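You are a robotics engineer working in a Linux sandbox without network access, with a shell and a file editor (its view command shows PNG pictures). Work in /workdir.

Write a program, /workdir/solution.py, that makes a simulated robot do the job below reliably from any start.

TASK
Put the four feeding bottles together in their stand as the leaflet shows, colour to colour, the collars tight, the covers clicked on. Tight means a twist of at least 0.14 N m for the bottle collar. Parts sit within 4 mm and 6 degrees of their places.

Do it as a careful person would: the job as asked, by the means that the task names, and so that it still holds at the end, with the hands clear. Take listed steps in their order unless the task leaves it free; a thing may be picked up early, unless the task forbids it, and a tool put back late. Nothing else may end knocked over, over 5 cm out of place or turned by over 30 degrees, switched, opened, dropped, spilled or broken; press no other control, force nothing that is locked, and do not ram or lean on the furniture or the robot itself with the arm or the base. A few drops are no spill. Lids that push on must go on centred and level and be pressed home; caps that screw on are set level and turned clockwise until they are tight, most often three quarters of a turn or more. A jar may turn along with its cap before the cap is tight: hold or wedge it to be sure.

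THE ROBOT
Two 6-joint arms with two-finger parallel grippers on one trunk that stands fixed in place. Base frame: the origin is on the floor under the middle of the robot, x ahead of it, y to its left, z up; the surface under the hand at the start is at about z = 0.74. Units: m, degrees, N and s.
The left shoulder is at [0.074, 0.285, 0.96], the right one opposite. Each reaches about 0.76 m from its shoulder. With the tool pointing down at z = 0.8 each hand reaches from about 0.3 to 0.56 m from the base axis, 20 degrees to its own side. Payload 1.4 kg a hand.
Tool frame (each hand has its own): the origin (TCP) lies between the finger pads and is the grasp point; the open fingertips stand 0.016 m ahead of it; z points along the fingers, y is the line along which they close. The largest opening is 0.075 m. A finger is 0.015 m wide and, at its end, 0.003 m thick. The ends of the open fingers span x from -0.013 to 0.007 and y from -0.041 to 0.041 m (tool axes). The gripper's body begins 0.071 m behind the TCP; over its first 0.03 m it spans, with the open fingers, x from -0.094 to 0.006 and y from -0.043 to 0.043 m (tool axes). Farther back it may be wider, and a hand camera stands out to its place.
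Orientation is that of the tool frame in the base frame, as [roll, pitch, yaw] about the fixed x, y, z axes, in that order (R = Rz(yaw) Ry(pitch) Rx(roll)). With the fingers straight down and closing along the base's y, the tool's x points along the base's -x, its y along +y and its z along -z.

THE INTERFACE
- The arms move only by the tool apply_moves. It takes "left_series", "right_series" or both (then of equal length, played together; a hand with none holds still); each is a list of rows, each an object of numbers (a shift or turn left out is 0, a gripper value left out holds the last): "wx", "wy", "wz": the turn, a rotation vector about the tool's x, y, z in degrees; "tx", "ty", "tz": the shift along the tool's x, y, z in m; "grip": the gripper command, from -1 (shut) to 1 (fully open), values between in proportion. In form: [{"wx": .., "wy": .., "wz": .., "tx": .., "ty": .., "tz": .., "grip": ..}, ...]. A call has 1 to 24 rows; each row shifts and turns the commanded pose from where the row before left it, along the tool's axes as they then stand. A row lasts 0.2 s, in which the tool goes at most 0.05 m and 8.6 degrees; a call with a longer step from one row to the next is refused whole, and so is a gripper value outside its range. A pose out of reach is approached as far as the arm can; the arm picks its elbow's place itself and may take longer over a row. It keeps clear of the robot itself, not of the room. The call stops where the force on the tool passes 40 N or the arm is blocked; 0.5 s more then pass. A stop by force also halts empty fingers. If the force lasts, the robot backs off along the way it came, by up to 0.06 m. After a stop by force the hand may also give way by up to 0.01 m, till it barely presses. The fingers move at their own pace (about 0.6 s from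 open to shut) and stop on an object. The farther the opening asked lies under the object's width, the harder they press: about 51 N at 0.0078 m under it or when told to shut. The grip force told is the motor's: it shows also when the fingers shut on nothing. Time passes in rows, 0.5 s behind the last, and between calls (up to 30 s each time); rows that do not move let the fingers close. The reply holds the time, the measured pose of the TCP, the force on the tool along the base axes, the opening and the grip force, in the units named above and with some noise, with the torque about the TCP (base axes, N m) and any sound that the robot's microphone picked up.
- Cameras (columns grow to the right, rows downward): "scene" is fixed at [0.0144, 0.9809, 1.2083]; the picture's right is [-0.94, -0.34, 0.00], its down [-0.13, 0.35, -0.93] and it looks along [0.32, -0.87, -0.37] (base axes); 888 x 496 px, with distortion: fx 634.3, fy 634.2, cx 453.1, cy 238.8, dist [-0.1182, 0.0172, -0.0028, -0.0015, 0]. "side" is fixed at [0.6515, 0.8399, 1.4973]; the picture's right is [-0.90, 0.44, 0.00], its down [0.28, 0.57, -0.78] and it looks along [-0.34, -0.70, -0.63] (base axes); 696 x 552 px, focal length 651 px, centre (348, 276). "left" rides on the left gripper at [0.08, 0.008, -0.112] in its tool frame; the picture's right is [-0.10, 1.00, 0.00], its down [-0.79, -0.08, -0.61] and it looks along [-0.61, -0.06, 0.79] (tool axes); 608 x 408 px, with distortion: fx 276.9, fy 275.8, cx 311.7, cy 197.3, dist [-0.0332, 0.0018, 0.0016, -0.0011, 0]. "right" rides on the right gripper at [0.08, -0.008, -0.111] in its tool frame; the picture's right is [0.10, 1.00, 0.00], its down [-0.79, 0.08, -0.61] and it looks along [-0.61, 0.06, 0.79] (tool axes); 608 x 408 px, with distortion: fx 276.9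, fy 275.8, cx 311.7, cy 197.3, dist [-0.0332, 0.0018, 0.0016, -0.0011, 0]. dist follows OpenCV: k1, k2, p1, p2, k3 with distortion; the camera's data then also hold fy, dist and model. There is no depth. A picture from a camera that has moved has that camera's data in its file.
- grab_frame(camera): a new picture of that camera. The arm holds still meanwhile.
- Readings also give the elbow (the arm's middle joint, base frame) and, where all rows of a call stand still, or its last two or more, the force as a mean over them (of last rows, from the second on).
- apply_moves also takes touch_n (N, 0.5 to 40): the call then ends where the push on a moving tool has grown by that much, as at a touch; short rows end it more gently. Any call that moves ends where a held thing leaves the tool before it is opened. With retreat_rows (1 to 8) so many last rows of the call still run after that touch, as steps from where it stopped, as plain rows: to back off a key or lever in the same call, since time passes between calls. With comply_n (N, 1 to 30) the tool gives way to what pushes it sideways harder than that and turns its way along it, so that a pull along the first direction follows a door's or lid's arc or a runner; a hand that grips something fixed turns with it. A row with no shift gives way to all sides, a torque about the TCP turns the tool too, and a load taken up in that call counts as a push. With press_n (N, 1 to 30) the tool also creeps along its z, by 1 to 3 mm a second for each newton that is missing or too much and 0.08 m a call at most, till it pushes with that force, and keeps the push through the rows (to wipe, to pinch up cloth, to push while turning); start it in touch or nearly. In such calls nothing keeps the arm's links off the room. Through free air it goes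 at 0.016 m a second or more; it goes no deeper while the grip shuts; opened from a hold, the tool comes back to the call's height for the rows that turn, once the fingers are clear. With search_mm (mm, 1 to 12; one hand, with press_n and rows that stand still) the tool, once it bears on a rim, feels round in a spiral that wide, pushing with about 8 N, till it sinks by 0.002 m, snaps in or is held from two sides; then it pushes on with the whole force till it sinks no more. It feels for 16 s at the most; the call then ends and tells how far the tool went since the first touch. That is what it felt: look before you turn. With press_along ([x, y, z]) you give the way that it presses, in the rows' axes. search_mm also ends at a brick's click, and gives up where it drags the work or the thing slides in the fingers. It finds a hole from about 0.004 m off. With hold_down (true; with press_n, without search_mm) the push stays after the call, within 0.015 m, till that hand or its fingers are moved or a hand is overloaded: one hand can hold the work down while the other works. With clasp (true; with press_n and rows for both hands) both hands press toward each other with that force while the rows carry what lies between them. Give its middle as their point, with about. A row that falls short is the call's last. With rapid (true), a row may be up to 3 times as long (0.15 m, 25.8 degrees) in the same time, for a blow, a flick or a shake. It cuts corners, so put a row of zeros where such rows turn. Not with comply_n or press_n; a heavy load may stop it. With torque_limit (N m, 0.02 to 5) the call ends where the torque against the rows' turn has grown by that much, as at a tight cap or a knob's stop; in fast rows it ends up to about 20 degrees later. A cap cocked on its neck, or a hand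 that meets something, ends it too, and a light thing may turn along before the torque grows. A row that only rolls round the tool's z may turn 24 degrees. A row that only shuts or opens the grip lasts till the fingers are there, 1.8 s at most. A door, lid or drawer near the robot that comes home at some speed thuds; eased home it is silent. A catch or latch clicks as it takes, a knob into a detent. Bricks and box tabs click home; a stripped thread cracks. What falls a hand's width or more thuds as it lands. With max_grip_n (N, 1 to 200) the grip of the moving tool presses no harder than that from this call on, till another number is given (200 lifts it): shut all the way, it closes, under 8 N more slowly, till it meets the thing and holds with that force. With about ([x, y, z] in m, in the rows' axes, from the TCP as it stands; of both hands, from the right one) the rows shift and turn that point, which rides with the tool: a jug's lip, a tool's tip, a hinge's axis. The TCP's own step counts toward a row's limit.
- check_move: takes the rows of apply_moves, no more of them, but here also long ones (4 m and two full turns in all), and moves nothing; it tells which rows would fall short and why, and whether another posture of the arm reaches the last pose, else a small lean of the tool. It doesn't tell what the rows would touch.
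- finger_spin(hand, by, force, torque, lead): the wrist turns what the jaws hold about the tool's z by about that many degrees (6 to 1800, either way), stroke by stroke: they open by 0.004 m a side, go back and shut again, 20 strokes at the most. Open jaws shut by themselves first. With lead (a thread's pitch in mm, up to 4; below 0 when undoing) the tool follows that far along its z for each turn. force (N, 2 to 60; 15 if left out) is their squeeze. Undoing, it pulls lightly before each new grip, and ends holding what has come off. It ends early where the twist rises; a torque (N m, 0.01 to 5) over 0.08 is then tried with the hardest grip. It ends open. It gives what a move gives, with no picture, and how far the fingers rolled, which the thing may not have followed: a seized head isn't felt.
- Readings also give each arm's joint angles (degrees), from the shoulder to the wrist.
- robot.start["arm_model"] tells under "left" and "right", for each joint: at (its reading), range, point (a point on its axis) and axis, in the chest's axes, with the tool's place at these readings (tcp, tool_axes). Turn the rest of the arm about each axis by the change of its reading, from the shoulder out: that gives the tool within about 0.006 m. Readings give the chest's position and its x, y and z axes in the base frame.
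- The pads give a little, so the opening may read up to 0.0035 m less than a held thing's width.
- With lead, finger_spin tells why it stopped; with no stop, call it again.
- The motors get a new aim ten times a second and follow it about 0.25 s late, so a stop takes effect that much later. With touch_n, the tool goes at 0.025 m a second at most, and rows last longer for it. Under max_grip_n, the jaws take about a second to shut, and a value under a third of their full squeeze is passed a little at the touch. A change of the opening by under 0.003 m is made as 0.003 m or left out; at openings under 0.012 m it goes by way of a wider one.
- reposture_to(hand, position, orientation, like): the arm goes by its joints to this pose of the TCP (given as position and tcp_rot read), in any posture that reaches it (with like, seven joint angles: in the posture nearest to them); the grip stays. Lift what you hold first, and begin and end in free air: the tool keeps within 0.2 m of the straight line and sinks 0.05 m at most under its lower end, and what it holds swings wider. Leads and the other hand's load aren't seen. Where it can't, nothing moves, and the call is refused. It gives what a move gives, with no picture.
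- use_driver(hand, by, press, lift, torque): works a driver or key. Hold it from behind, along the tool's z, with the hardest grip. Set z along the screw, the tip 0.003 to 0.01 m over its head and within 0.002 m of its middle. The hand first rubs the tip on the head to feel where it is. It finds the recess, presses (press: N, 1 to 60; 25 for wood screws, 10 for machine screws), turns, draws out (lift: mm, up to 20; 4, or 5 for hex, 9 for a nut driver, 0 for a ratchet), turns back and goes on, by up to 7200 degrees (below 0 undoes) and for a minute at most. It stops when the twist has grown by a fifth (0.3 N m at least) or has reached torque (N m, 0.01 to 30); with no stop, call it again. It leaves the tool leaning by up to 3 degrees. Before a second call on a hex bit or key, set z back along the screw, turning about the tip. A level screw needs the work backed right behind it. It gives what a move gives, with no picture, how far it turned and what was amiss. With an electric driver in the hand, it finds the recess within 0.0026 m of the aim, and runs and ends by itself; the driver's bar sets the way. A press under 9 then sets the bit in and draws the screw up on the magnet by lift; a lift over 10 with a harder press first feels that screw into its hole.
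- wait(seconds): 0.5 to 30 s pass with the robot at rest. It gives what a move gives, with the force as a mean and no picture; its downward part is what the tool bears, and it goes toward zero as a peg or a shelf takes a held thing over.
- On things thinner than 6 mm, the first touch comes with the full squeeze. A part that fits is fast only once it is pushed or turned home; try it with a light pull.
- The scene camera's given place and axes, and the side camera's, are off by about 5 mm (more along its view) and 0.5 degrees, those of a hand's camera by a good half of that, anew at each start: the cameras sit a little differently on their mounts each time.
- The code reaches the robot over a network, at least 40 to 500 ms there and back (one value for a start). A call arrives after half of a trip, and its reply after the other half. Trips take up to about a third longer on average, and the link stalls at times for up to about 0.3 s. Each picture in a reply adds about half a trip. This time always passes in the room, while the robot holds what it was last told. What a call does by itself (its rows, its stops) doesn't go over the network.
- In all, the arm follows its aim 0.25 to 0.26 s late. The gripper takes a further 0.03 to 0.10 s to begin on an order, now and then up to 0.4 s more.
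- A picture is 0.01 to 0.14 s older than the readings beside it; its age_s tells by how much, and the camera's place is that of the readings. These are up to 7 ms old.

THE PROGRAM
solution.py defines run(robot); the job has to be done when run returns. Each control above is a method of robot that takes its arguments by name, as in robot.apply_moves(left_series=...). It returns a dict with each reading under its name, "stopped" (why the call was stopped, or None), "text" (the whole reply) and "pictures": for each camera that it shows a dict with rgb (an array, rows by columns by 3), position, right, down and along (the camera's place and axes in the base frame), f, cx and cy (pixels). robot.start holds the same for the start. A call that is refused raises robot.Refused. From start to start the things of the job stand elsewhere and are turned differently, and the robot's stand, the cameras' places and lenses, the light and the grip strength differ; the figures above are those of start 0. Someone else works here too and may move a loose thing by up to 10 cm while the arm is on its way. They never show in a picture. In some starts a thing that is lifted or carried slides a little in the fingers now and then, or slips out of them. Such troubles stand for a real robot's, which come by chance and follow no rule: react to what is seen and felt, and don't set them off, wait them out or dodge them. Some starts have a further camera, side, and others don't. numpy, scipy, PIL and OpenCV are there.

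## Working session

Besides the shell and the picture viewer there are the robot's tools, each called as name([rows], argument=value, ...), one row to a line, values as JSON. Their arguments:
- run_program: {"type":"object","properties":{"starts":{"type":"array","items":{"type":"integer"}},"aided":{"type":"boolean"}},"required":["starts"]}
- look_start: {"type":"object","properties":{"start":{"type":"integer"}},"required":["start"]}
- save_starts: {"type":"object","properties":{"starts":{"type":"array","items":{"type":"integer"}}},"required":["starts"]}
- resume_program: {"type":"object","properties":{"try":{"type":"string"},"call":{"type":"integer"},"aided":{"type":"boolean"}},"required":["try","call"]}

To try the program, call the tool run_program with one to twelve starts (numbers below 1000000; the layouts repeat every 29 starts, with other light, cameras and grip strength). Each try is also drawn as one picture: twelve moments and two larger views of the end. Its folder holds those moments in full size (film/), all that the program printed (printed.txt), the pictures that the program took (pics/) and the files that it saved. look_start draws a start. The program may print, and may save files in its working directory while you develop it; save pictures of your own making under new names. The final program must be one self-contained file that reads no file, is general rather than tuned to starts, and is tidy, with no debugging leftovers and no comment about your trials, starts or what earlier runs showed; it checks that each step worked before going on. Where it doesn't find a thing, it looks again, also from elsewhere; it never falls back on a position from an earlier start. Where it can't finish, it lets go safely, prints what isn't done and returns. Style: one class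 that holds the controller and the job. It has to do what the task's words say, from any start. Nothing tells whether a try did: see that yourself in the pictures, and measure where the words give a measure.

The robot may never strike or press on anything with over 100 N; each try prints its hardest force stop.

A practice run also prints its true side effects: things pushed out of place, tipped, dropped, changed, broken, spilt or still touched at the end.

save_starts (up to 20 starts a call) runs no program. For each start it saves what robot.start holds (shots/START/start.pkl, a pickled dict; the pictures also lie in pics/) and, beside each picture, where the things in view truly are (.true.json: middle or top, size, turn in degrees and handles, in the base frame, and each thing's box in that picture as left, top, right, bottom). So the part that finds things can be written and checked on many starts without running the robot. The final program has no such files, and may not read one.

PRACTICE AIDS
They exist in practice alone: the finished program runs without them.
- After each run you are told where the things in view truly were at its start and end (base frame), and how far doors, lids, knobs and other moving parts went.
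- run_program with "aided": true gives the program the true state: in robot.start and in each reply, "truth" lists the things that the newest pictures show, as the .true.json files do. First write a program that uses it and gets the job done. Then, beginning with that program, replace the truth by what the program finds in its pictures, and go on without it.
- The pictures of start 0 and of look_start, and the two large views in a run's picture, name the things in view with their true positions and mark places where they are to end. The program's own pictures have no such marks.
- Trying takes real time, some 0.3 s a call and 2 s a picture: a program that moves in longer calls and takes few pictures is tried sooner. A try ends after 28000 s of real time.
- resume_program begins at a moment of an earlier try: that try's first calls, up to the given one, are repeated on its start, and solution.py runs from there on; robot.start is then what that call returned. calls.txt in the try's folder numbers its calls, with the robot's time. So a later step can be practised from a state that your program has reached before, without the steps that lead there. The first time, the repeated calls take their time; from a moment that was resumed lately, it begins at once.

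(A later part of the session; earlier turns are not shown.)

```bash
cd /workdir && cat src/c_vis.py src/d_see.py
```

```text
# ---------------------------------------------------------------- pictures

def camera_pose(picture):
    axes = np.stack([picture["right"], picture["down"], picture["along"]], 1)
    return make_pose(np.array(picture["position"]), Rotation.from_matrix(axes).as_matrix())


def make_view(picture, rack_hue):
    """A picture with its lens, and for each paint a map of how well the pixels agree with it."""
    rgb = np.asarray(picture["rgb"], np.float32)
    hue, saturation, value = cv2.split(cv2.cvtColor(cv2.GaussianBlur(rgb, (0, 0), 0.7), cv2.COLOR_RGB2HSV))
    paint = {"white": ramp(saturation, 0.3, 0.17) * ramp(value, 75, 115)}
    for name, hue0, hue1, sat0, sat1, chroma, bright in PAINTS:
        if name == "pale blue":  # a blue cast brings the rack's hue up to that of the vents
            hue0 += float(np.clip(rack_hue - 178, 0, 16))
        agreement = (ramp(hue, hue0 - 3, hue0 + 3) * ramp(hue, hue1 + 3, hue1 - 3)
                     * ramp(saturation, sat0 * 0.8, sat0 * 1.2) * ramp(saturation, sat1 * 1.15, sat1 * 0.85)
                     * ramp(saturation * value, chroma * 0.7, chroma * 1.3)
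                     * ramp(value, bright * 0.8 - 1, bright * 1.2))
        paint[name] = np.maximum(agreement, paint.get(name, 0))
    return Record(rgb=rgb, paint=paint, size=np.array(rgb.shape[1::-1]), pose=camera_pose(picture),
                  focal=np.array([picture["f"], picture.get("fy", picture["f"])]),
                  centre=np.array([picture["cx"], picture["cy"]]) - 0.5,
                  lens=np.array(picture.get("dist", [0] * 5), float))


def project(view, points):
    local = (points - view.pose[:3, 3]) @ view.pose[:3, :3]
    x, y = np.moveaxis(np.clip(local[..., :2] / np.maximum(local[..., 2:], 1e-3), -2, 2), -1, 0)
    k1, k2, p1, p2, k3 = view.lens
    r2 = np.minimum(x * x + y * y, 2.5)
    gain = 1 + r2 * (k1 + r2 * (k2 + r2 * k3))
    return view.centre + view.focal * np.stack([x * gain + 2 * p1 * x * y + p2 * (r2 + 2 * x * x),
                                                y * gain + p1 * (r2 + 2 * y * y) + 2 * p2 * x * y], -1)


def pixel_slopes(view, points):
    """How the points' pixels change as the points move."""
    steps = project(view, points[..., None, :] + 1e-5 * np.eye(3)) - project(view, points)[..., None, :]
    return np.swapaxes(steps, -1, -2) / 1e-5


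def rays(view, pixels):
    flat = ((np.reshape(pixels, (-1, 1, 2)) - view.centre) / view.focal).astype(float)
    flat = cv2.undistortPoints(flat, np.eye(3), view.lens)[:, 0]
    return unit(np.c_[flat, np.ones(len(flat))]) @ view.pose[:3, :3].T


def at_height(view, pixel, height):
    """The point of that height which a pixel shows."""
    eye, ray = view.pose[:3, 3], rays(view, pixel)[0]
    return eye + ray * (height - eye[2]) / min(ray[2], -0.05)


def sample(image, pixels):
    pixels = np.asarray(pixels, np.float32)
    return cv2.remap(image, pixels[..., 0], pixels[..., 1], cv2.INTER_LINEAR, borderMode=cv2.BORDER_REPLICATE)


def ray_hits(kind, foot, axis, eye, directions):
    """How far along each ray a part's surface lies; infinite where the ray misses it."""
    profile = PROFILES[kind]
    (r0, h0), (r1, h1) = profile[:-1].T, profile[1:].T + [[0], [1e-6]]
    height, climb = (eye - foot) @ axis, (directions @ axis)[:, None] + 1e-9
    origin, sideways = eye - foot - height * axis, directions - climb * axis
    a, b = (sideways ** 2).sum(1)[:, None], (sideways @ origin)[:, None]
    start, span = (h0 - height) / climb, (h1 - h0) / climb
    square = a * span ** 2 - (r1 - r0) ** 2 + 1e-18
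    linear = (a * start + b) * span - r0 * (r1 - r0)
    root = linear ** 2 - square * (a * start ** 2 + 2 * b * start + origin @ origin - r0 ** 2)
    share = (np.multiply.outer([-1, 1], np.sqrt(np.maximum(root, 0))) - linear) / square
    distance = start + share * span
    return np.where((root >= 0) & (share >= 0) & (share <= 1) & (distance > 0), distance, np.inf).min((0, 2))


def subset(record, keep):
    return Record(**{name: values[keep] for name, values in vars(record).items()})


def outline(view, kind, foot, axis, spacing=3.0):
    """Points along a part's outline and circles as the view would show them, with outward normals."""
    profile, axes, eye = PROFILES[kind], axes_round(axis), view.pose[:3, 3]
    local = (eye - foot) @ axes
    step = spacing * max(0.08, norm(local - profile[-1, 1] * UP / 2)) / view.focal[0]
    rows = []
    for radius, height, mark in [(*corner, RIM) for corner in profile[1:-1]] + CIRCLES.get(kind, []):
        angles = np.arange(0, 2 * np.pi, min(step / radius, 0.8))
        rows.append(np.c_[angles, np.tile([radius, height, 0, 0, mark], (len(angles), 1))])
    for low, high in zip(profile[1:-2], profile[2:-1]):
        slope = high - low
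        grazing = (low[0] * slope[1] - (low[1] - local[2]) * slope[0]) / (slope[1] * norm(local[:2]) + 1e-12)
        if abs(grazing) < 1:
            count = max(1, int(norm(slope) / step))
            along = low + np.outer((np.arange(count) + 0.5) / count, slope)
            for angle in np.arctan2(local[1], local[0]) + np.arccos(grazing) * np.array([-1, 1]):
                rows.append(np.c_[np.full(count, angle), along, np.tile([*slope, RIM], (count, 1))])
    angle, radius, height, widen, rise, mark = np.concatenate(rows).T[..., None]
    radial = heading(angle[:, 0]) @ axes.T
    points = foot + radius * radial + height * axis
    tangent = np.where(rise > 0, widen * radial + rise * axis, np.cross(axis, radial))
    ray, distance = unit(points - eye), norm(points - eye)
    normal = unit(np.cross(tangent, ray))
    one, other = (ray_hits(kind, foot, axis, eye, unit(ray + sign * 0.15 / view.focal[0] * normal))
                  for sign in (1, -1))
    outward = np.select([mark == HOLE, mark == LABEL_FOOT], [-radial, -axis], axis)
    mark = mark[:, 0]
    normal *= np.where(mark == RIM, np.where(np.isinf(one), 1, -1), np.sign((normal * outward).sum(1)))[:, None]
    facing = np.abs(np.maximum(one, other) - distance) < 0.002
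    shown = np.where(mark == RIM, np.isinf(one) != np.isinf(other), facing)
    slopes = pixel_slopes(view, points)
    across = unit(np.einsum("nij,nj->ni", slopes, tangent)[:, ::-1] * [1, -1])
    across *= np.sign(np.einsum("ni,nij,nj->n", across, slopes, normal))[:, None]
    painted = np.full(len(points), True)
    if kind == "bottle":
        inner = unit(ray - 2 / view.focal[0] * normal)
        height = local[2] + np.minimum(ray_hits(kind, foot, axis, eye, inner), 9) * (inner @ axis)
        painted = (LABEL[0] < height) & (height < LABEL[1])
    line = Record(points=points, pixels=project(view, points), across=across, mark=mark, distance=distance,
                  slopes=np.einsum("ni,nij->nj", across, slopes), painted=painted)
    return subset(line, shown & (painted | (mark == RIM)) & (ray @ view.pose[:3, 2] > 0.3))


def in_sight(view, pixels):
    """Which pixels lie in the picture and are not covered by the hand."""
    inside = ((pixels > 3) & (pixels < view.size - 4)).all(-1)
    column, row = np.moveaxis(np.clip(pixels, 0, view.size - 1).astype(int), -1, 0)
    return inside & ~view.covered[row, column]


def find_edges(view, line, colour, reach, lenient=False):
    """Searches across an outline for the edge of that paint: offsets in pixels and their weights.

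    Lenient, it also takes an edge against another shade of the same paint.
    """
    steps = np.arange(-reach - 3, reach + 3.01, 0.5)
    pixels = line.pixels[:, None] + steps[:, None] * line.across[:, None]
    paint, rgb = sample(view.paint[colour], pixels), sample(view.rgb, pixels)
    if not line.painted.all():
        paint[~line.painted] = sample(view.paint["white"], pixels[~line.painted])
    lit = paint * rgb.max(2)
    lit = np.minimum(1, 1.5 * (lit / (lit.max(1, keepdims=True) + 10)) ** 2)
    paint = np.where((line.mark == HOLE)[:, None], lit, paint)
    count, rows = len(steps) - 12, np.arange(len(pixels))

    def beside(values, side):
        return sum(values[:, 6 + side * k:6 + side * k + count] for k in range(2, 6)) / 4

    fall = beside(paint, -1) - beside(paint, 1)
    if lenient:
        contrast = norm(beside(rgb, -1) - beside(rgb, 1))
        fall = np.maximum(fall, beside(paint, -1) * 0.8 * contrast / (contrast + 25))
    rough = (fall * (1 - 0.3 * (steps[6:-6] / reach) ** 2)).argmax(1) + 6
    change = (rgb[rows, rough - 4] + rgb[rows, rough - 5] - rgb[rows, rough + 4] - rgb[rows, rough + 5]) / 2
    level = np.einsum("nsc,nc->ns", rgb, unit(change))
    drop = np.pad(level[:, :-4] + level[:, 1:-3] - level[:, 3:-1] - level[:, 4:], ((0, 0), (2, 2)))
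    peak = rough - 3 + drop[rows[:, None], rough[:, None] + np.arange(-3, 4)].argmax(1)
    before, top, after = (drop[rows, peak + k] for k in (-1, 0, 1))
    offset = steps[peak] + 0.25 * np.clip((before - after) / np.minimum(before - 2 * top + after, -1e-6), -1, 1)
    offset += 0.4 * (change.sum(1) < 0)  # a bright background bleeds into the part
    found = (fall[rows, rough - 6] > 0.35) & (norm(change) > 18) & (top >= np.maximum(before, after))
    return offset, found * np.clip(norm(change) / 60, 0, 1)


def best_shift(paint, line, window):
    """The shift, up to a window of pixels, at which an outline best encloses paint, and how well it does."""
    line = subset(line, line.painted & (line.mark != HOLE))
    line = subset(line, slice(None, None, len(line.mark) // 60 + 1))
    size = 2 * window + 1
    total = np.zeros((size, size), np.float32)
    for sign in (1, -1):
        for pixel in line.pixels - sign * 2 * line.across:
            total += sign * cv2.getRectSubPix(paint, (size, size), tuple(pixel))
    row, column = np.unravel_index(total.argmax(), total.shape)
    return np.array([column, row]) - window, total.max() / max(len(line.mark), 8)


def finger_corners(gap, side):
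    """Corners of the cuts through one finger, in the tool frame."""
    return np.array([[x, side * (gap / 2 + y), z] for z, *span, thick in FINGER for x in span for y in (0, thick)])


def resting_height(kind, axis):
    """How high a part's foot lies over the surface that it rests on."""
    return (PROFILES[kind] @ [norm(axis[:2]), -axis[2]]).max()


class BottleJob:
    """The controller and the job."""

    def __init__(self, robot):
        self.robot, self.reply = robot, robot.start
        self.parts, self.posts, self.eyes = [], [], []
        self.surveyed, self.work_area, self.heard = False, None, ""
        self.boxes = {"robot": (make_pose([0, 0, 0.8], np.eye(3)), np.array([0.17, 0.44, 0.062]))}
        self.random = np.random.default_rng(0)
        self.state = np.zeros(2 * ARM_SIZE + 6 * 4 * len(PROFILES))
        self.cov = np.diag(np.r_[ARM_SPREAD, ARM_SPREAD, 0 * self.state[2 * ARM_SIZE:]] ** 2)
        self.arms = {}
        for k, hand in enumerate(SIDE):
            index = np.arange(k * ARM_SIZE, (k + 1) * ARM_SIZE)
            tool = shifted(read_pose(self.reply, hand), arm_base(hand))
            self.arms[hand] = Record(index=index, state=self.state[index[0]:index[-1] + 1], held=None,
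                                     mount=np.linalg.inv(tool) @ camera_pose(self.reply["pictures"][hand]),
                                     aim=read_pose(self.reply, hand), q=self.joints(hand), lag=np.zeros(6),
                                     looked_from=self.joints(hand), rack_hue=0)
        for kind in PROFILES:
            for colour in COLOURS:
                at = 2 * ARM_SIZE + 6 * len(self.parts)
                self.parts.append(Record(
                    kind=kind, paint={"vent": "pale blue", "teat": "yellow"}.get(kind, colour),
                    index=np.arange(at, at + 6), foot=self.state[at:at + 3], axis=self.state[at + 3:at + 6],
                    known=False, lost=True, hand=None, ring=None, fitted=False, done=False, setbacks=0,
                    sightings=0, match=0.0, share=0.0))
        self.rings = self.parts[:4]

    # ------------------------------------------------------------ where things are

    def joints(self, hand):
        return inverse(read_pose(self.reply, hand))

    def tool(self, hand):
        return true_arm(hand, self.arms[hand].state, self.joints(hand))[1]

    def solve(self, hand, pose):
        return joints_for(hand, self.arms[hand].state, pose)

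    def gap(self, hand):
        return self.reply[hand + "_finger_gap"]

    def where(self, part, tool=None):
        """A part's foot and axis in the base frame; those of a held part are kept in the tool frame."""
        if part.hand is None:
            return part.foot.copy(), part.axis.copy()
        tool = self.tool(part.hand) if tool is None else tool
        return tool[:3, :3] @ part.foot + tool[:3, 3], tool[:3, :3] @ part.axis

    def set_part(self, part, foot, axis, spread, lean):
        """Starts a part's estimate afresh, with these spreads of its position and of its axis."""
        part.foot[:], part.axis[:] = foot, unit(axis)
        self.cov[part.index], self.cov[:, part.index] = 0, 0
        self.doubt([part], spread, lean)

    def tie(self, part, base, height, spread, lean):
        """Starts a part's estimate afresh on the axis of another part, at a height above that one's foot."""
        link = np.eye(6) + height * np.eye(6, k=3)
        self.state[part.index] = link @ self.state[base.index]
        self.cov[part.index] = link @ self.cov[base.index]
        self.cov[:, part.index] = self.cov[:, base.index] @ link.T
        self.doubt([part], spread, lean, part.foot + HANDLING[part.kind].rim * part.axis)

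    def doubt(self, parts, spread, lean, pivot=None):
        """Allows for a common shift of these parts, and a turn about a pivot or the first one's foot."""
        moves, pivot = np.zeros((6, len(self.state))), parts[0].foot if pivot is None else pivot
        lean = np.reshape(lean, (-1, 1))
        for part in parts:
            moves[:3, part.index[:3]] = np.eye(3) * spread
            moves[3:, part.index[:3]] = np.cross(np.eye(3), part.foot - pivot) * lean
            moves[3:, part.index[3:]] = np.cross(np.eye(3), part.axis) * lean
        self.cov += moves.T @ moves

    # ------------------------------------------------------------ seeing

    def look(self, hand):
        """Takes a picture with a hand's camera and brings the estimates up to date with it."""
        view = self.open_view(hand, self.robot.grab_frame(camera=hand)["pictures"][hand])
        self.eyes.append(view.pose[:3, 3])
        self.track(view)
        self.discover(view)
        return view

    def open_view(self, hand, picture):
        arm = self.arms[hand]
        view = make_view(picture, arm.rack_hue)
        view.hand, view.q = hand, inverse(shifted(view.pose @ np.linalg.inv(arm.mount), -arm_base(hand)))
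        keep = np.exp(-norm(view.q - arm.looked_from) / (30 * DEG))
        drift, arm.looked_from = arm.index[DRIFT], view.q
        self.state[drift] *= keep
        self.cov[drift] *= keep
        self.cov[:, drift] *= keep
        self.cov[drift, drift] += (1.03 - keep ** 2) * ARM_SPREAD[DRIFT] ** 2
< truncated lines 283-297 >
......, MOUNT_SHIFT],
                                                              rotation(state[..., MOUNT_TURN]))

    def aim(self, view):
        view.tool, view.pose = self.camera(view.hand, self.arms[view.hand].state, view.q)

    def seen_at(self, view, part):
        return self.where(part, view.tool if part.hand == view.hand else None)

    def middle(self, view, part):
        foot, axis = self.seen_at(view, part)
        return foot + axis * PROFILES[part.kind][-1, 1] / 2

    def visible_outline(self, view, part):
        """The share of a part's outline that nothing hides, and that shows against another paint."""
        line = outline(view, part.kind, *self.seen_at(view, part))
        whole, eye = len(line.mark), view.pose[:3, 3]
        if part.hand and part.kind == "teat":  # the fingers squash it
            across, middle = view.tool[:3, 1], self.middle(view, part)
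            line.points -= TEAT_SQUASH * np.outer((line.points - middle) @ across, across)
            line.pixels = project(view, line.points)
        line = subset(line, in_sight(view, line.pixels))
        for other in self.parts:
            if other.index is part.index or other.lost or not len(line.mark):
                continue
            towards = self.middle(view, other) - eye
            size = norm(PROFILES[other.kind] - [0, PROFILES[other.kind][-1, 1] / 2]).max()
            if norm(np.cross(unit(line.points - eye), towards)).min() > size + 0.004:
                continue
            within, beyond = (ray_hits(other.kind, *self.seen_at(view, other), eye,
                                       rays(view, line.pixels + shift * line.across)) for shift in (-2, 2.5))
            alike = other.paint == part.paint and other.kind != "bottle"
            hidden = (within < line.distance - 0.002) | (beyond < line.distance - 0.012)
            line = subset(line, ~hidden & ~(alike & np.isfinite(beyond) & (line.mark == RIM)))
        return line, len(line.mark) / max(whole, 1)

    def sensitivity(self, view, part, points, slopes):
        """How picture measures with these slopes at points of a part change with the state."""
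        rows = np.zeros((len(points), len(self.state)))
        arm, (foot, axis) = self.arms[view.hand], self.seen_at(view, part)
        rows[:, arm.index] = -np.c_[slopes, np.cross(points, slopes)] @ view.twists
        frame = np.eye(3)
        if part.hand:
            rows[:, arm.index[:MOUNT_SHIFT.start]] = 0
            frame = view.tool[:3, :3]
        rows[:, part.index] = np.c_[slopes @ frame, np.cross(np.cross(points - foot, slopes), axis) @ frame]
        return rows

    def centre_on(self, view, parts):
        """Shifts the estimates till the parts' outlines lie on their paint, as a start for the edge fit."""
        cov = self.cov.copy()

        def forecast(part):
            point = self.middle(view, part)
            rows = self.sensitivity(view, part, np.array([point, point]), pixel_slopes(view, point))
            return project(view, point), rows, rows @ cov @ rows.T + 1.2 ** 2 * np.eye(2)

        for _ in range(3):
            matches = []
            for part in parts:
                pixel, _, spread = forecast(part)
                window = int(min(50, 3.5 * np.sqrt(np.linalg.eigvalsh(spread)[1])))
                if window > 5 and (window < 20 or part.kind not in ("vent", "teat")):
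                    line = self.visible_outline(view, part)[0]
                    shift, score = best_shift(view.paint[part.paint], line, window)
                    if score > 0.45 and line.painted.sum() > 14:
                        matches.append((score, part, pixel + shift))
            for _, part, found in sorted(matches, key=lambda match: -match[0]):
                pixel, rows, spread = forecast(part)
                if (found - pixel) @ np.linalg.solve(spread, found - pixel) < 20:
                    gain = cov @ rows.T @ np.linalg.inv(spread)
                    self.state += gain @ (found - pixel)
                    cov -= gain @ rows @ cov
                    self.aim(view)
            if not matches:
                break

    def fit_edges(self, view, parts, prior, cov, reaches):
        """An iterated Kalman update from the parts' edges. Returns the new covariance."""
        posterior = cov
        for reach in reaches:
            size = len(prior)
            normal = np.zeros((size + 1, size + 1))
            for part in parts:
                line, part.share = self.visible_outline(view, part)
                part.shown, part.match, part.support = line.painted.sum(), 0.0, 0
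                if part.shown < 8:
                    continue
                # A cover's sides mirror what is round them, so its paint ends less sharply.
                blur = max(1, 0.001 * (part.kind == "cover") * view.focal[0] / line.distance.mean())
                offset, weight = find_edges(view, line, part.paint, round(reach * blur), bool(part.hand))
                offset /= blur
                close = (weight > 0) & (np.abs(offset) < max(reach - 1, 1.2))
                part.match = close[line.painted].mean()
                part.support = close.sum() - 2 * (~close & line.painted).sum()
                if part.match < 0.45:
                    continue
                weight *= np.where(line.painted, 1, 0.4) / (1 + (offset / (0.4 * reach)) ** 2)
                weight *= min(1, 25 / weight.sum()) / 0.45 ** 2
                rows = self.sensitivity(view, part, line.points, line.slopes) / blur
                rows = np.c_[rows, offset + rows @ (self.state - prior)]
                swell = 0.25 ** 2 + (0.00015 * view.focal[0] / line.distance.mean()) ** 2
                common = weight @ rows  # a swelling of the whole outline tells nothing
                normal += (rows.T * weight) @ rows - np.outer(common, common) / (weight.sum() + 1 / swell)
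            posterior = np.linalg.solve(np.eye(size) + cov @ normal[:size, :size], cov)
            self.state[:] = prior + posterior @ normal[:size, size]
            for part in self.parts:
                part.axis[:] = unit(part.axis)
            self.aim(view)
        return (posterior + posterior.T) / 2

    def track(self, view):
        parts = []
        for part in self.parts:
            part.match, part.shown, part.share = 0.0, 0, 0.0
            if part.known and part.hand in (None, view.hand):
                local = (self.middle(view, part) - view.pose[:3, 3]) @ view.pose[:3, :3]
                if norm(local) < 0.62 and local[2] > 0.5 * norm(local):
                    parts.append(part)
        prior = self.state.copy()
        self.centre_on(view, parts)
        self.cov = self.fit_edges(view, parts, prior, self.cov, (4, 3, 2, 2))
        for part in parts:
            if part.match > 0.6 and part.share > 0.3:
                part.lost, part.sightings = False, part.sightings + 1
            elif part.match < 0.3 and part.share > 0.6 and part.shown > 25 and not (part.hand or part.fitted):
                part.lost = True
            if not (part.hand or part.fitted) and any(
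                    other is not part and other.kind == part.kind and not other.lost and not other.hand
                    and norm(self.middle(view, other) - self.middle(view, part)) < 0.008 for other in parts):
                part.known, part.lost = False, True  # one thing has been taken for two

    def unexplained_blobs(self, view, paint):
        """Patches of a paint over the table that belong to no known part."""
        mask = ((view.paint[paint] > 0.5) & ~view.covered).astype(np.uint8)
        for part in self.parts:
            if not part.lost and (part.paint == paint or part.kind == "bottle"):
                pixels = outline(view, part.kind, *self.seen_at(view, part)).pixels
                if len(pixels) > 2 and part.kind == "vent":
                    for pixel in pixels:
                        cv2.circle(mask, tuple(pixel.astype(int)), 3, 0, -1)
                    foot, axis = self.seen_at(view, part)
                    for radius, height in PROFILES["vent"][1:5]:
                        point = foot + height * axis
                        size = int(radius * view.focal[0] / norm(point - view.pose[:3, 3]))
                        cv2.circle(mask, tuple(project(view, point).astype(int)), size, 0, -1)
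                elif len(pixels) > 2 and part.paint == paint:
                    hull = cv2.convexHull(pixels.astype(np.int32))
                    cv2.fillConvexPoly(mask, hull, 0)
                    cv2.polylines(mask, [hull], True, 0, 5)
        _, labels, stats, centres = cv2.connectedComponentsWithStats(mask)
        for (*_, width, height, area), centre in zip(stats[1:], centres[1:]):
            point = at_height(view, centre, TABLE + 0.02)
            distance = norm(point - view.pose[:3, 3])
            above = np.array([at_height(view, centre, TABLE + height) for height in (0.09, 0.14, 0.19)])
            printed = "leaflet" in self.boxes and from_box(above, *self.boxes["leaflet"]).min() < 0
            if (area * (distance / view.focal[0]) ** 2 > 0.018 ** 2 and area > 40 and distance < 0.58
                    and 0.1 < point[0] < 0.95 and abs(point[1]) < 0.9 and not printed):
                yield centre, max(width, height), mask

    def discover(self, view):
        """Searches a view for the parts whose place is not known."""
        for paint in dict.fromkeys(part.paint for part in self.parts):
            for _ in range(3):
                missing = [part for part in self.parts if part.paint == paint and part.lost]
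                if not missing or not any(self.identify(view, missing, *blob)
                                          for blob in self.unexplained_blobs(view, paint)):
                    break

    def best_fit(self, view, guesses, spreads):
        """Fits the likeliest of some guesses at a part to the picture's edges. Returns the best, if any fits."""
        saved, tried, best = self.state.copy(), [], None
        for guess in sorted(guesses, key=lambda guess: -guess.score):
            if guess.score < 0.3 or len(tried) == 4 + len(guesses) // 60:
                break
            if any(other.kind == guess.kind and norm(other.foot - guess.foot) < 0.008
                   and angle_between(other.axis, guess.axis) < 20 * DEG for other in tried):
                continue
            tried.append(guess)
            probe = Record(**{**vars(guess.part), "kind": guess.kind})
            probe.foot[:], probe.axis[:] = guess.foot, guess.axis
            cov = np.zeros_like(self.cov)
            cov[probe.index, probe.index] = np.square(spreads(guess.axis))
            self.fit_edges(view, [probe], self.state.copy(), cov, (4, 3, 2, 2))
            if probe.match > 0.5 and probe.support > (best.support if best else -np.inf):
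                best = Record(**{**vars(probe), "foot": probe.foot.copy(), "axis": probe.axis.copy()})
            self.state[:] = saved
        return best

    def identify(self, view, missing, centre, size, mask):
        """Tries the shapes of their paint on a blob, and takes the best one if it is one of these parts."""
        image = view.paint[missing[0].paint] * cv2.dilate(mask, np.ones((3, 3)))

        def guesses(kind, axes, lift=0.0):
            """The shape with each of these axes, moved over the table to where it best covers the blob."""
            for axis in axes:
                offset = axis * PAINTED_MIDDLE[kind]
                height = TABLE + lift + (kind != "ring") * resting_height(kind, axis) + offset[2]
                middle = at_height(view, centre, height)
                for window in (min(40, size // 2 + 2), 10):
                    shift, score = best_shift(image, outline(view, kind, middle - offset, axis), window)
                    middle = at_height(view, project(view, middle) + shift, height)
                    if score < 0.25 or norm(shift) < 4:
                        break
                yield Record(part=missing[0], kind=kind, foot=middle - offset, axis=axis, score=score)

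        def resting(axis):
            return np.r_[0.01, 0.01, np.array([0.003, 0.15, 0.15, 0.05]) * (abs(axis[2]) < 0.9)]

        def propped(_):
            return np.r_[np.full(3, 0.015), np.full(3, 0.15)]

        wanted = dict.fromkeys(part.kind for part in missing if self.surveyed and part.kind != "ring")
        kinds = dict.fromkeys(part.kind for part in self.parts if part.paint == missing[0].paint)
        spreads = resting
        best = self.best_fit(view, [guess for kind in kinds for guess in guesses(
            kind, axes_at(RESTING_TILTS[kind][:None if kind in wanted else 1]))], spreads)
        if wanted and not (best and best.match > 0.85):  # it may lean on something or lie on it
            aloft = at_height(view, centre, TABLE + 0.14)
            lifts = [0.0, 0.025] + [0.125] * any(norm((ring.foot - aloft)[:2]) < 0.04 for ring in self.rings)
            other = self.best_fit(view, [guess for kind in wanted for lift in lifts
                                         for guess in guesses(kind, axes_at(range(0, 181, 15)), lift)], propped)
            if other and (not best or other.support > best.support + 0.3 * best.shown):
                best, spreads = other, propped
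        choices = [part for part in missing if best and part.kind == best.kind]
        if not choices or best.match < 0.72 or best.share < 0.6 or best.support < 12:
            return False
        part = min(choices, key=lambda choice: norm(choice.foot - best.foot))
        part.known, part.lost, part.sightings = True, False, -2 if spreads is propped else 0
        self.set_part(part, best.foot, best.axis, [0.05, 0.05, spreads(best.axis)[2] + 0.0001],
                      spreads(best.axis)[:2:-1])
        self.cov = self.fit_edges(view, [part], self.state.copy(), self.cov, (2, 2))
        return True

    def find_in_fingers(self, view, part):
        """Searches a view for a held part that may have slid or swung, and takes a pose that fits better."""
        guesses, down = [], unit(-view.tool[2, :3] * [1, 0, 1])
        for swing in rotation(np.outer(np.arange(-48, 49, 8) * DEG, [0, 1, 0])):
            for slide in np.arange(-0.006, 0.025, 0.003):
                guess = Record(part=part, kind=part.kind, index=part.index, hand=part.hand, paint=part.paint,
                               foot=PINCH + swing @ (part.foot - PINCH) + slide * down, axis=swing @ part.axis)
                guess.score = best_shift(view.paint[part.paint], self.visible_outline(view, guess)[0], 2)[1]
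                guesses.append(guess)
        best = self.best_fit(view, guesses, lambda _: [0.004, 0.001, 0.004, 0.07, 0.01, 0.07])
        if best and best.match > part.match + 0.15 and best.share > 0.6 * part.share:
            self.set_part(part, best.foot, best.axis, [0.002, 0.001, 0.002], [0.01, 0.04, 0.01])
            self.cov = self.fit_edges(view, [part], self.state.copy(), self.cov, (2, 2))
```

```bash
cd /workdir && cat src/f_survey.py src/g_plan.py src/h_handle.py
```

```text
    # ------------------------------------------------------------ searching

    def viewpoint(self, hand, target, azimuth, tilt, distance):
        """The tool pose from which the hand's camera has the target just above the fingers."""
        pose = tool_pose(target, azimuth, tilt)
        eye = self.arms[hand].mount[:3, 3] + distance * np.array([-np.sin(18 * DEG), 0, np.cos(18 * DEG)])
        return shifted(pose, -pose[..., :3, :3] @ eye)

    def survey(self):
        """Looks over the whole table with each hand in turn, and then for whatever has not been seen."""
        views = []
        for hand, side in SIDE.items():
            self.park(other_hand(hand))
            for x, y, azimuth, tilt, distance in SURVEY:
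                pose = self.viewpoint(hand, [x, side * y, TABLE], side * azimuth, tilt, distance)
                self.travel(hand, inverse(shifted(pose, -arm_base(hand))))
                view = self.look(hand)
                view.rgb, view.paint = view.rgb.astype(np.uint8), None
                views.append(view)
        if not all(self.search(ring) for ring in self.rings):
            raise RuntimeError("the stand is nowhere to be seen")
        self.find_fixtures(views)
        self.surveyed = True
        for part in self.parts:
            self.search(part)
        feet = np.array([part.foot for part in self.parts if part.known])
        self.work_area = feet.min(0) + 0.04, feet.max(0)

    def find_fixtures(self, views):
        """Places the drying rack and the leaflet, by their pale footprints on a plan of the table."""
        cell = 0.003
        grid = np.stack(np.meshgrid(np.arange(0.1, 0.95, cell), np.arange(-0.6, 0.6, cell), TABLE + PLATE,
                                    indexing="ij"), -1)[:, :, 0]
        plans = {}
        for hand in SIDE:
            total, count = np.zeros(grid.shape), np.full(grid.shape[:2], 1e-3)
            for view in (view for view in views if view.hand == hand):
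                self.aim(view)
                pixels, ray = project(view, grid), unit(grid - view.pose[:3, 3])
                weight = in_sight(view, pixels) * (ray @ view.pose[:3, 2] > 0.5) * ray[..., 2] ** 4
                total, count = total + weight[..., None] * sample(view.rgb, pixels), count + weight
            plans[hand] = total, count
        plan = (sum(total[..., 1] for total, _ in plans.values()) / sum(count for _, count in plans.values()))
        plan[from_box(grid, *self.stand()) < 0.006] = np.median(plan)
        offsets = cell * np.stack(np.meshgrid(*[np.arange(-85, 86)] * 2, 0, indexing="ij"), -1)[:, :, 0]

        def best_place(half, border, open_behind):
            places = []
            for angle in np.arange(-45, 45.1, 1.5) * DEG:
                local = offsets @ turn(2, angle)
                beyond = (np.abs(local[..., 1::-1]) - half).max(-1)
                inside = ramp(beyond, cell / 2, -cell / 2)
                round_it = (1 - inside) * (beyond < border) * (local[..., 0] < (0 if open_behind else 1))
                score = cv2.filter2D(plan, -1, inside / inside.sum() - round_it / round_it.sum())
                places.append((score.max(), angle, np.unravel_index(score.argmax(), score.shape)))
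            _, angle, index = max(places)
            return make_pose(grid[index] - PLATE * UP, turn(2, angle))

        rack, leaflet = best_place(RACK, 0.012, False), best_place(LEAFLET, 0.02, True)
        self.boxes["rack"] = rack, np.array([*RACK[::-1], PLATE])
        self.posts = [("post", foot, UP) for foot in carry(rack, np.outer(np.arange(-1.5, 2), [0, 0.06, 0]))]
        self.boxes["leaflet"] = (leaflet @ make_pose([0.085, 0, 0.12], turn(1, 30 * DEG)),
                                 np.array([0.045, LEAFLET[0] + 0.005, 0.175]))
        on_rack = outside_by(np.abs((grid - rack[:3, 3]) @ rack[:3, :3])[..., 1::-1] - RACK) < -0.004
        for hand, (total, count) in plans.items():
            colour = np.median(total[on_rack] / count[on_rack, None], 0).astype(np.float32)
            self.arms[hand].rack_hue = cv2.cvtColor(colour[None, None], cv2.COLOR_RGB2HSV)[0, 0, 0]

    def stand(self):
        """The stand's plate as a box, its y along the rings."""
        feet = np.array([ring.foot for ring in self.rings])
        along = np.linalg.svd(feet - feet.mean(0))[2][0]
        return (make_pose(feet.mean(0), turn(2, np.arctan2(along[0], -along[1]))),
                np.array([*STAND[::-1], PLATE]))

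    def fixtures(self):
        return [*self.boxes.values()] + ([self.stand()] if self.surveyed else [])

    def inspect(self, point, distance):
        """Looks at a point from a free place in plain sight of it, a different one each time."""
        azimuths, tilts = np.meshgrid(np.arange(0, 360, 15), [-65, -55, 10, 20, 30, 40])
        choices = []
        for hand in SIDE:
            poses = self.viewpoint(hand, point, azimuths.ravel(), tilts.ravel(), distance)
            cost = self.costs(hand, poses, 0.02 * UP, self.gap(hand)) + self.random.uniform(0, 2, len(poses))
            q = self.solve(hand, poses)
            cost += 0.5 * norm(q - self.joints(hand)) + 5 * (self.headroom(hand, q) < 0)
            sight = unit((poses @ self.arms[hand].mount)[:, :3, 3] - point)
            for eye in self.eyes[-3:]:
                cost += 3 * (norm(sight - unit(eye - point)) < 0.45)
            for part in self.parts:
                if not part.lost and not part.hand and norm((part.foot - point)[:2]) > 0.03:
                    cost += 3 * np.isfinite(ray_hits(part.kind, part.foot, part.axis, point, sight))
            choices.append((cost.min(), hand, poses[cost.argmin()]))
        cost, hand, pose = min(choices, key=lambda choice: choice[0])
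        if np.isfinite(cost):
            self.park(other_hand(hand))
            self.travel(hand, self.solve(hand, pose))
            self.look(hand)

    def search(self, part):
        """Looks for a lost part, from where it last was outwards. Returns whether its place is known."""
        def middle():
            return part.foot + part.axis * PAINTED_MIDDLE[part.kind]

        spots = np.array([[x, y, TABLE + 0.03] for x in (0.27, 0.44, 0.61) for y in np.arange(-0.56, 0.6, 0.16)])
        if part.foot.any():
            spots = [middle()] * 3 + list(spots[np.argsort(norm(spots - middle()))])
        for spot in spots:
            if part.lost:
                self.inspect(spot, 0.3)
            for _ in range(6):
                if not part.lost and part.sightings < 0:  # an odd pose has to hold from other sides, too
                    self.inspect(middle(), 0.25)
        return not part.lost

    # ------------------------------------------------------------ planning

    def grasps(self, hand, part, grip, place=None, way=None, leans=slice(None)):
        """For each angle between tool and part, the best tool pose that holds it at a place, and its cost.

        Without a place, the part is where it lies. The hand comes along the given way, or else as to pick it up.
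        """
        foot, axis = place or self.where(part)
        poses = poses_round(foot + grip.height * axis, axis, LEANS, PINCH + [0, 0, grip.short])
        ways = STANDOFF * way_out(poses[leans], grip) if way is None else way
        cost = np.full(poses.shape[:2], np.inf)
        cost[leans] = self.costs(hand, poses[leans], ways, grip.opening, [part] if place else [])
        return poses[np.arange(len(LEANS)), cost.argmin(1)], cost.min(1)

    def free_spots(self, part, near, tilt):
        """Places on the table for a part that rests at that tilt, the roomiest and nearest first."""
        low, high = self.work_area
        spots = np.array([[x, y, TABLE + 0.01] for x in np.arange(low[0], high[0], 0.03)
                          for y in np.arange(low[1], high[1], 0.03)])
        room = np.full(len(spots), 0.12)
        for other in self.parts:
            if other.known and not other.hand and other is not part:
                for share in (0, 1):
                    end = other.foot + share * PROFILES[other.kind][-1, 1] * other.axis
                    size = {"ring": 0.075, "bottle": 0.05}.get(other.kind, 0.025)
                    room = np.minimum(room, norm((spots - end)[:, :2]) - size)
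        for box in self.fixtures():
            room = np.minimum(room, from_box(spots, *box))
        length = PROFILES[part.kind][-1, 1] * (tilt > 0)
        reach = np.minimum(*(norm((spots - arm_base(hand))[:, :2]) for hand in SIDE))
        merit = np.where(room > max(0.04, 0.01 + length / 2),
                         room - 0.25 * norm((spots - near)[:, :2]) - np.maximum(reach - 0.5, 0), -np.inf)
        while np.isfinite(merit.max()):
            spot = spots[merit.argmax()] * [1, 1, 0]
            merit[norm((spots - spot)[:, :2]) < 0.05] = -np.inf
            for axis in axes_at([tilt])[::3]:
                yield spot + (TABLE + resting_height(part.kind, axis)) * UP - length / 2 * axis * [1, 1, 0], axis

    def plan(self, part, aside=False):
        """How to bring a part to its seat, or only aside to a spot from which it can be brought there.

        Gives the cost, the hand, the grip, the pose to pick it in, and a spot if it is to be set down first.
        """
        how, usual, best = HANDLING[part.kind], GRIPS[part.kind][0], Record(cost=np.inf)
        awkward = ((np.abs(LEANS) / DEG - how.lean) / 50) ** 2 + 0.5 * (LEANS < 0)
        seat = part.ring.foot + (PLATE + how.seat) * UP, UP
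        fits = {hand: self.grasps(hand, part, usual, seat, how.pauses[0] * UP)[1] + awkward for hand in SIDE}
        if aside and min(cost.min() for cost in fits.values()) > TIGHT_SPOT:  # its seat is not free yet
            fits = {hand: awkward for hand in SIDE}
        picks = [(hand, grip, *self.grasps(hand, part, grip)) for hand in SIDE for grip in GRIPS[part.kind]]

        def consider(hand, grip, poses, total, spot):
            if total.min() < best.cost:
                vars(best).update(cost=total.min(), hand=hand, grip=grip, pose=poses[total.argmin()], spot=spot)

        for hand, grip, poses, cost in picks:
            if grip is usual and not aside:
                consider(hand, grip, poses, cost + fits[hand], None)
        giver, _, _, cost = min(picks, key=lambda pick: pick[3].min())
        taker = min(fits, key=lambda hand: fits[hand].min())
        enough = cost.min() + fits[taker].min() + DETOUR + 3 * RESTING_COST
        near = np.array([0.38, 0.12 * (SIDE[taker] + SIDE[giver]), TABLE])
        for tilt in RESTING_TILTS[part.kind][:2 if part.axis[2] < -0.4 else 1]:
            for tried, spot in enumerate(self.free_spots(part, near, tilt)):
                if best.cost <= enough + tried / 20 or tried > 80:
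                    break
                onward = min((self.grasps(hand, part, usual, spot, leans=np.isfinite(cost))[1] + cost).min()
                             for hand, cost in fits.items())
                for hand, grip, poses, cost in picks:
                    total = cost + DETOUR + onward + (grip is not usual) + 200 * grip.short
                    if total.min() < best.cost:
                        total += self.grasps(hand, part, grip, spot, 0.03 * UP, np.isfinite(cost))[1]
                        consider(hand, grip, poses, total, spot)
        return best

    def pick_cost(self, part):
        return min(self.grasps(hand, part, grip)[1].min() for hand in SIDE for grip in GRIPS[part.kind])

    def in_the_way(self, other, part, cost):
        """Whether a part could be brought to its seat much more easily without another one."""
        if min(self.apart(other, part.ring.foot), self.apart(other, part.foot)) > 0.14:
            return False
        other.known = False
        easier = self.plan(part).cost < cost - TIGHT_SPOT / 2
        other.known = True
        return easier

    def walled_in(self, part):
        """Whether a loose part would be much harder to take with the stand full."""
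        if from_box(part.foot, *self.stand()) > 0.15:
            return False
        posts, now = self.posts, self.pick_cost(part)
        self.posts = posts + [(kind, ring.foot + (PLATE + HANDLING[kind].seat) * UP, UP)
                              for ring in self.rings for kind in ("bottle", "cover")]
        later = self.pick_cost(part)
        self.posts = posts
        return later > now + 4

    # ------------------------------------------------------------ handling

    def pick(self, part, plan):
        """Takes a part up as planned, following it with the camera on the way in."""
        hand, pose, how, planned = plan.hand, plan.pose, HANDLING[part.kind], self.where(part)
        self.park(other_hand(hand))
        self.set_gap(hand, plan.grip.opening)
        way = way_out(pose, plan.grip)
        self.travel(hand, self.solve(hand, shifted(pose, STANDOFF * way)))
        for short, within in ((0.025, 0.003), (0.0, 0.0015)):
            self.doubt([part], [0.002, 0.002, 0], [0, 0, 0.03])
            self.look(hand)
            part.lost |= part.share > 0.4 and part.match < 0.4
            goal = aligned(pose, *planned, *self.where(part))
            if part.lost or norm((goal - pose)[:3, 3]) > 0.008 or angle_between(planned[1], part.axis) > 10 * DEG:
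                raise RuntimeError("it is not where it was")
            self.glide(hand, shifted(goal, (short + 0.003) * way), 0.012)
            self.settle(hand, shifted(goal, short * way), within)
        self.set_gap(hand, 0, how.force)
        if not 0.5 * plan.grip.width < self.gap(hand) < plan.grip.opening - 0.003:
            part.lost = True
            raise RuntimeError("the fingers have missed it")
        tool = self.tool(hand)
        at_stand = from_box(part.foot, *self.stand()) < 0.02 or part.foot[2] > TABLE + 0.03
        foot, axis = ([1, 0, 1] * (vector @ tool[:3, :3]) for vector in (part.foot - tool[:3, 3], part.axis))
        part.hand, part.grip, self.arms[hand].held = hand, plan.grip, part
        self.set_part(part, foot, axis, [0.001, 0.001, 0.001], 0.01)
        self.rise(hand, how.pauses[0] if at_stand else 0.03)
        self.check_hold(part)

    def check_hold(self, part, strict=True):
        """Measures how a part lies in the fingers. Returns how far it has slid."""
        if self.gap(part.hand) < 0.003:
            raise RuntimeError("it has slipped out of the fingers")
        foot, axis = part.foot.copy(), part.axis.copy()
        self.doubt([part], [0.0012, 0.0002, 0.0012], [0.003, 0.02, 0.003], PINCH)
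        view = self.look(part.hand)
        if part.match < 0.7:
            self.find_in_fingers(view, part)
        if strict and part.match < 0.45 and part.share > 0.15:
            raise RuntimeError("it does not show in the fingers")
        return max(norm(part.foot - foot), 0.05 * angle_between(part.axis, axis))

    def placing(self, part, foot, axis, drop):
        """The best tool pose in which to bring the held part down on a place; None if there is none."""
        poses = swung(aligned(self.tool(part.hand), *self.where(part), foot, axis), foot, np.c_[SPINS] * axis)
        cost = self.costs(part.hand, poses, drop * UP, part.grip.opening)
        return poses[cost.argmin()] if np.isfinite(cost.min()) else None

    def put(self, part, place, pauses, strict=True):
        """Sets the held part down where place() says, and lets go. It is checked at two heights on the way."""
        hand, (high, low) = part.hand, pauses

        def above(height):
            return shifted(aligned(pose, *self.where(part, pose), *place()), height * UP)

        for _ in range(4):
            pose = self.placing(part, *place(), high)
            if pose is None:
                raise RuntimeError("the hand cannot put it there")
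            self.travel(hand, self.solve(hand, above(high)))
            if self.check_hold(part, strict) < 0.005:
                break
        self.settle(hand, above(high), 0.002, part.foot)
        self.glide(hand, above(low + 0.002), 0.015)
        self.check_hold(part, strict and part.kind != "vent")
        self.settle(hand, above(low), 0.0012, part.foot)
        self.glide(hand, above(0.6 * low), 0.008)
        short = self.feel_down(part, above, HANDLING[part.kind].press * strict)
        if self.gap(hand) < 0.003:
            raise RuntimeError("it has slipped out of the fingers")
        if strict and part.kind == "teat":  # it goes over the vent's knob only as it gets round again
            for _ in range(2):
                self.set_gap(hand, self.gap(hand) + 0.0033, HANDLING["teat"].force)
                short = self.feel_down(part, above, HANDLING["teat"].press)
        if strict and short > (0.02 if part.kind == "vent" else 0.008):
            raise RuntimeError("it does not go down on its place")
        self.let_go(hand)

    def feel_down(self, part, above, press):
        """Lowers the held part till it stays put under that push. Returns how high over its place it is."""
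        def height():
            return -self.miss(part.hand, above(0), part.foot)[0][2]

        force = 0
        for _ in range(14):
            before = height()
            self.bear(part.hand, above(before - 0.005), part.foot, [force])
            stuck = before - height() < 0.0018
            if height() < -0.003 or stuck and force >= press:
                break
            force = force + 1.5 if stuck else max(force - 1.5, 0)
        self.bear(part.hand, above(height()), part.foot, [force / 2, 0])
        return height()

    def let_go(self, hand):
        """Opens the fingers; a part that they held is taken to be where it was then."""
        part = self.arms[hand].held
        if part:
            self.set_part(part, *self.where(part), 0.004, 0.1)
            part.hand = self.arms[hand].held = None
        self.set_gap(hand, part.grip.opening if part else self.gap(hand) + 0.014)

    def lay_down(self, part, planned=None):
        """Sets the held part down on the table, at the planned spot or at one that the hand can get to."""
        hand, near = part.hand, self.where(part)[0]
        spots = [spot for tilt in RESTING_TILTS[part.kind] for spot in self.free_spots(part, near, tilt)]
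        for spot in [planned] * bool(planned) + spots:
            if self.placing(part, *spot, 0.03) is not None:
                self.put(part, lambda: spot, (0.03, 0.012), strict=False)
                lying = abs(spot[1][2]) < 0.9
                self.set_part(part, *spot, [0.004, 0.004, 0.0003], np.array([0.005, 0.005, 0.1]) * lying)
                self.rise(hand, 0.05)
                self.look(hand)
                return
        raise RuntimeError("there is no room to set it down")

    def free_hand(self, hand):
        """After a setback: opens the fingers, lifts the hand clear, and lays down what it still holds."""
        part = self.arms[hand].held
        self.call("wait", seconds=0.5)
        if part and self.gap(hand) < 0.003:
            self.let_go(hand)
            part.known, part.lost, part.foot[2] = False, True, TABLE
        elif not part and self.reply[hand + "_gripper_force"] > 2:
            self.let_go(hand)
        if self.tool(hand)[2, 3] < TABLE + 0.22:
            self.rise(hand, HANDLING[part.kind].pauses[0] if self.arms[hand].held else 0.05)
        if self.arms[hand].held:
            self.check_hold(part, strict=False)
            self.lay_down(part)

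    def recover(self):
        for hand, arm in self.arms.items():
            for _ in range(3):
                try:
                    self.free_hand(hand)
                    break
                except (RuntimeError, self.robot.Refused) as trouble:
                    print(f"The {hand} hand is not free yet: {trouble}.")
            if arm.held:
                arm.held.lost = True
                self.let_go(hand)
```

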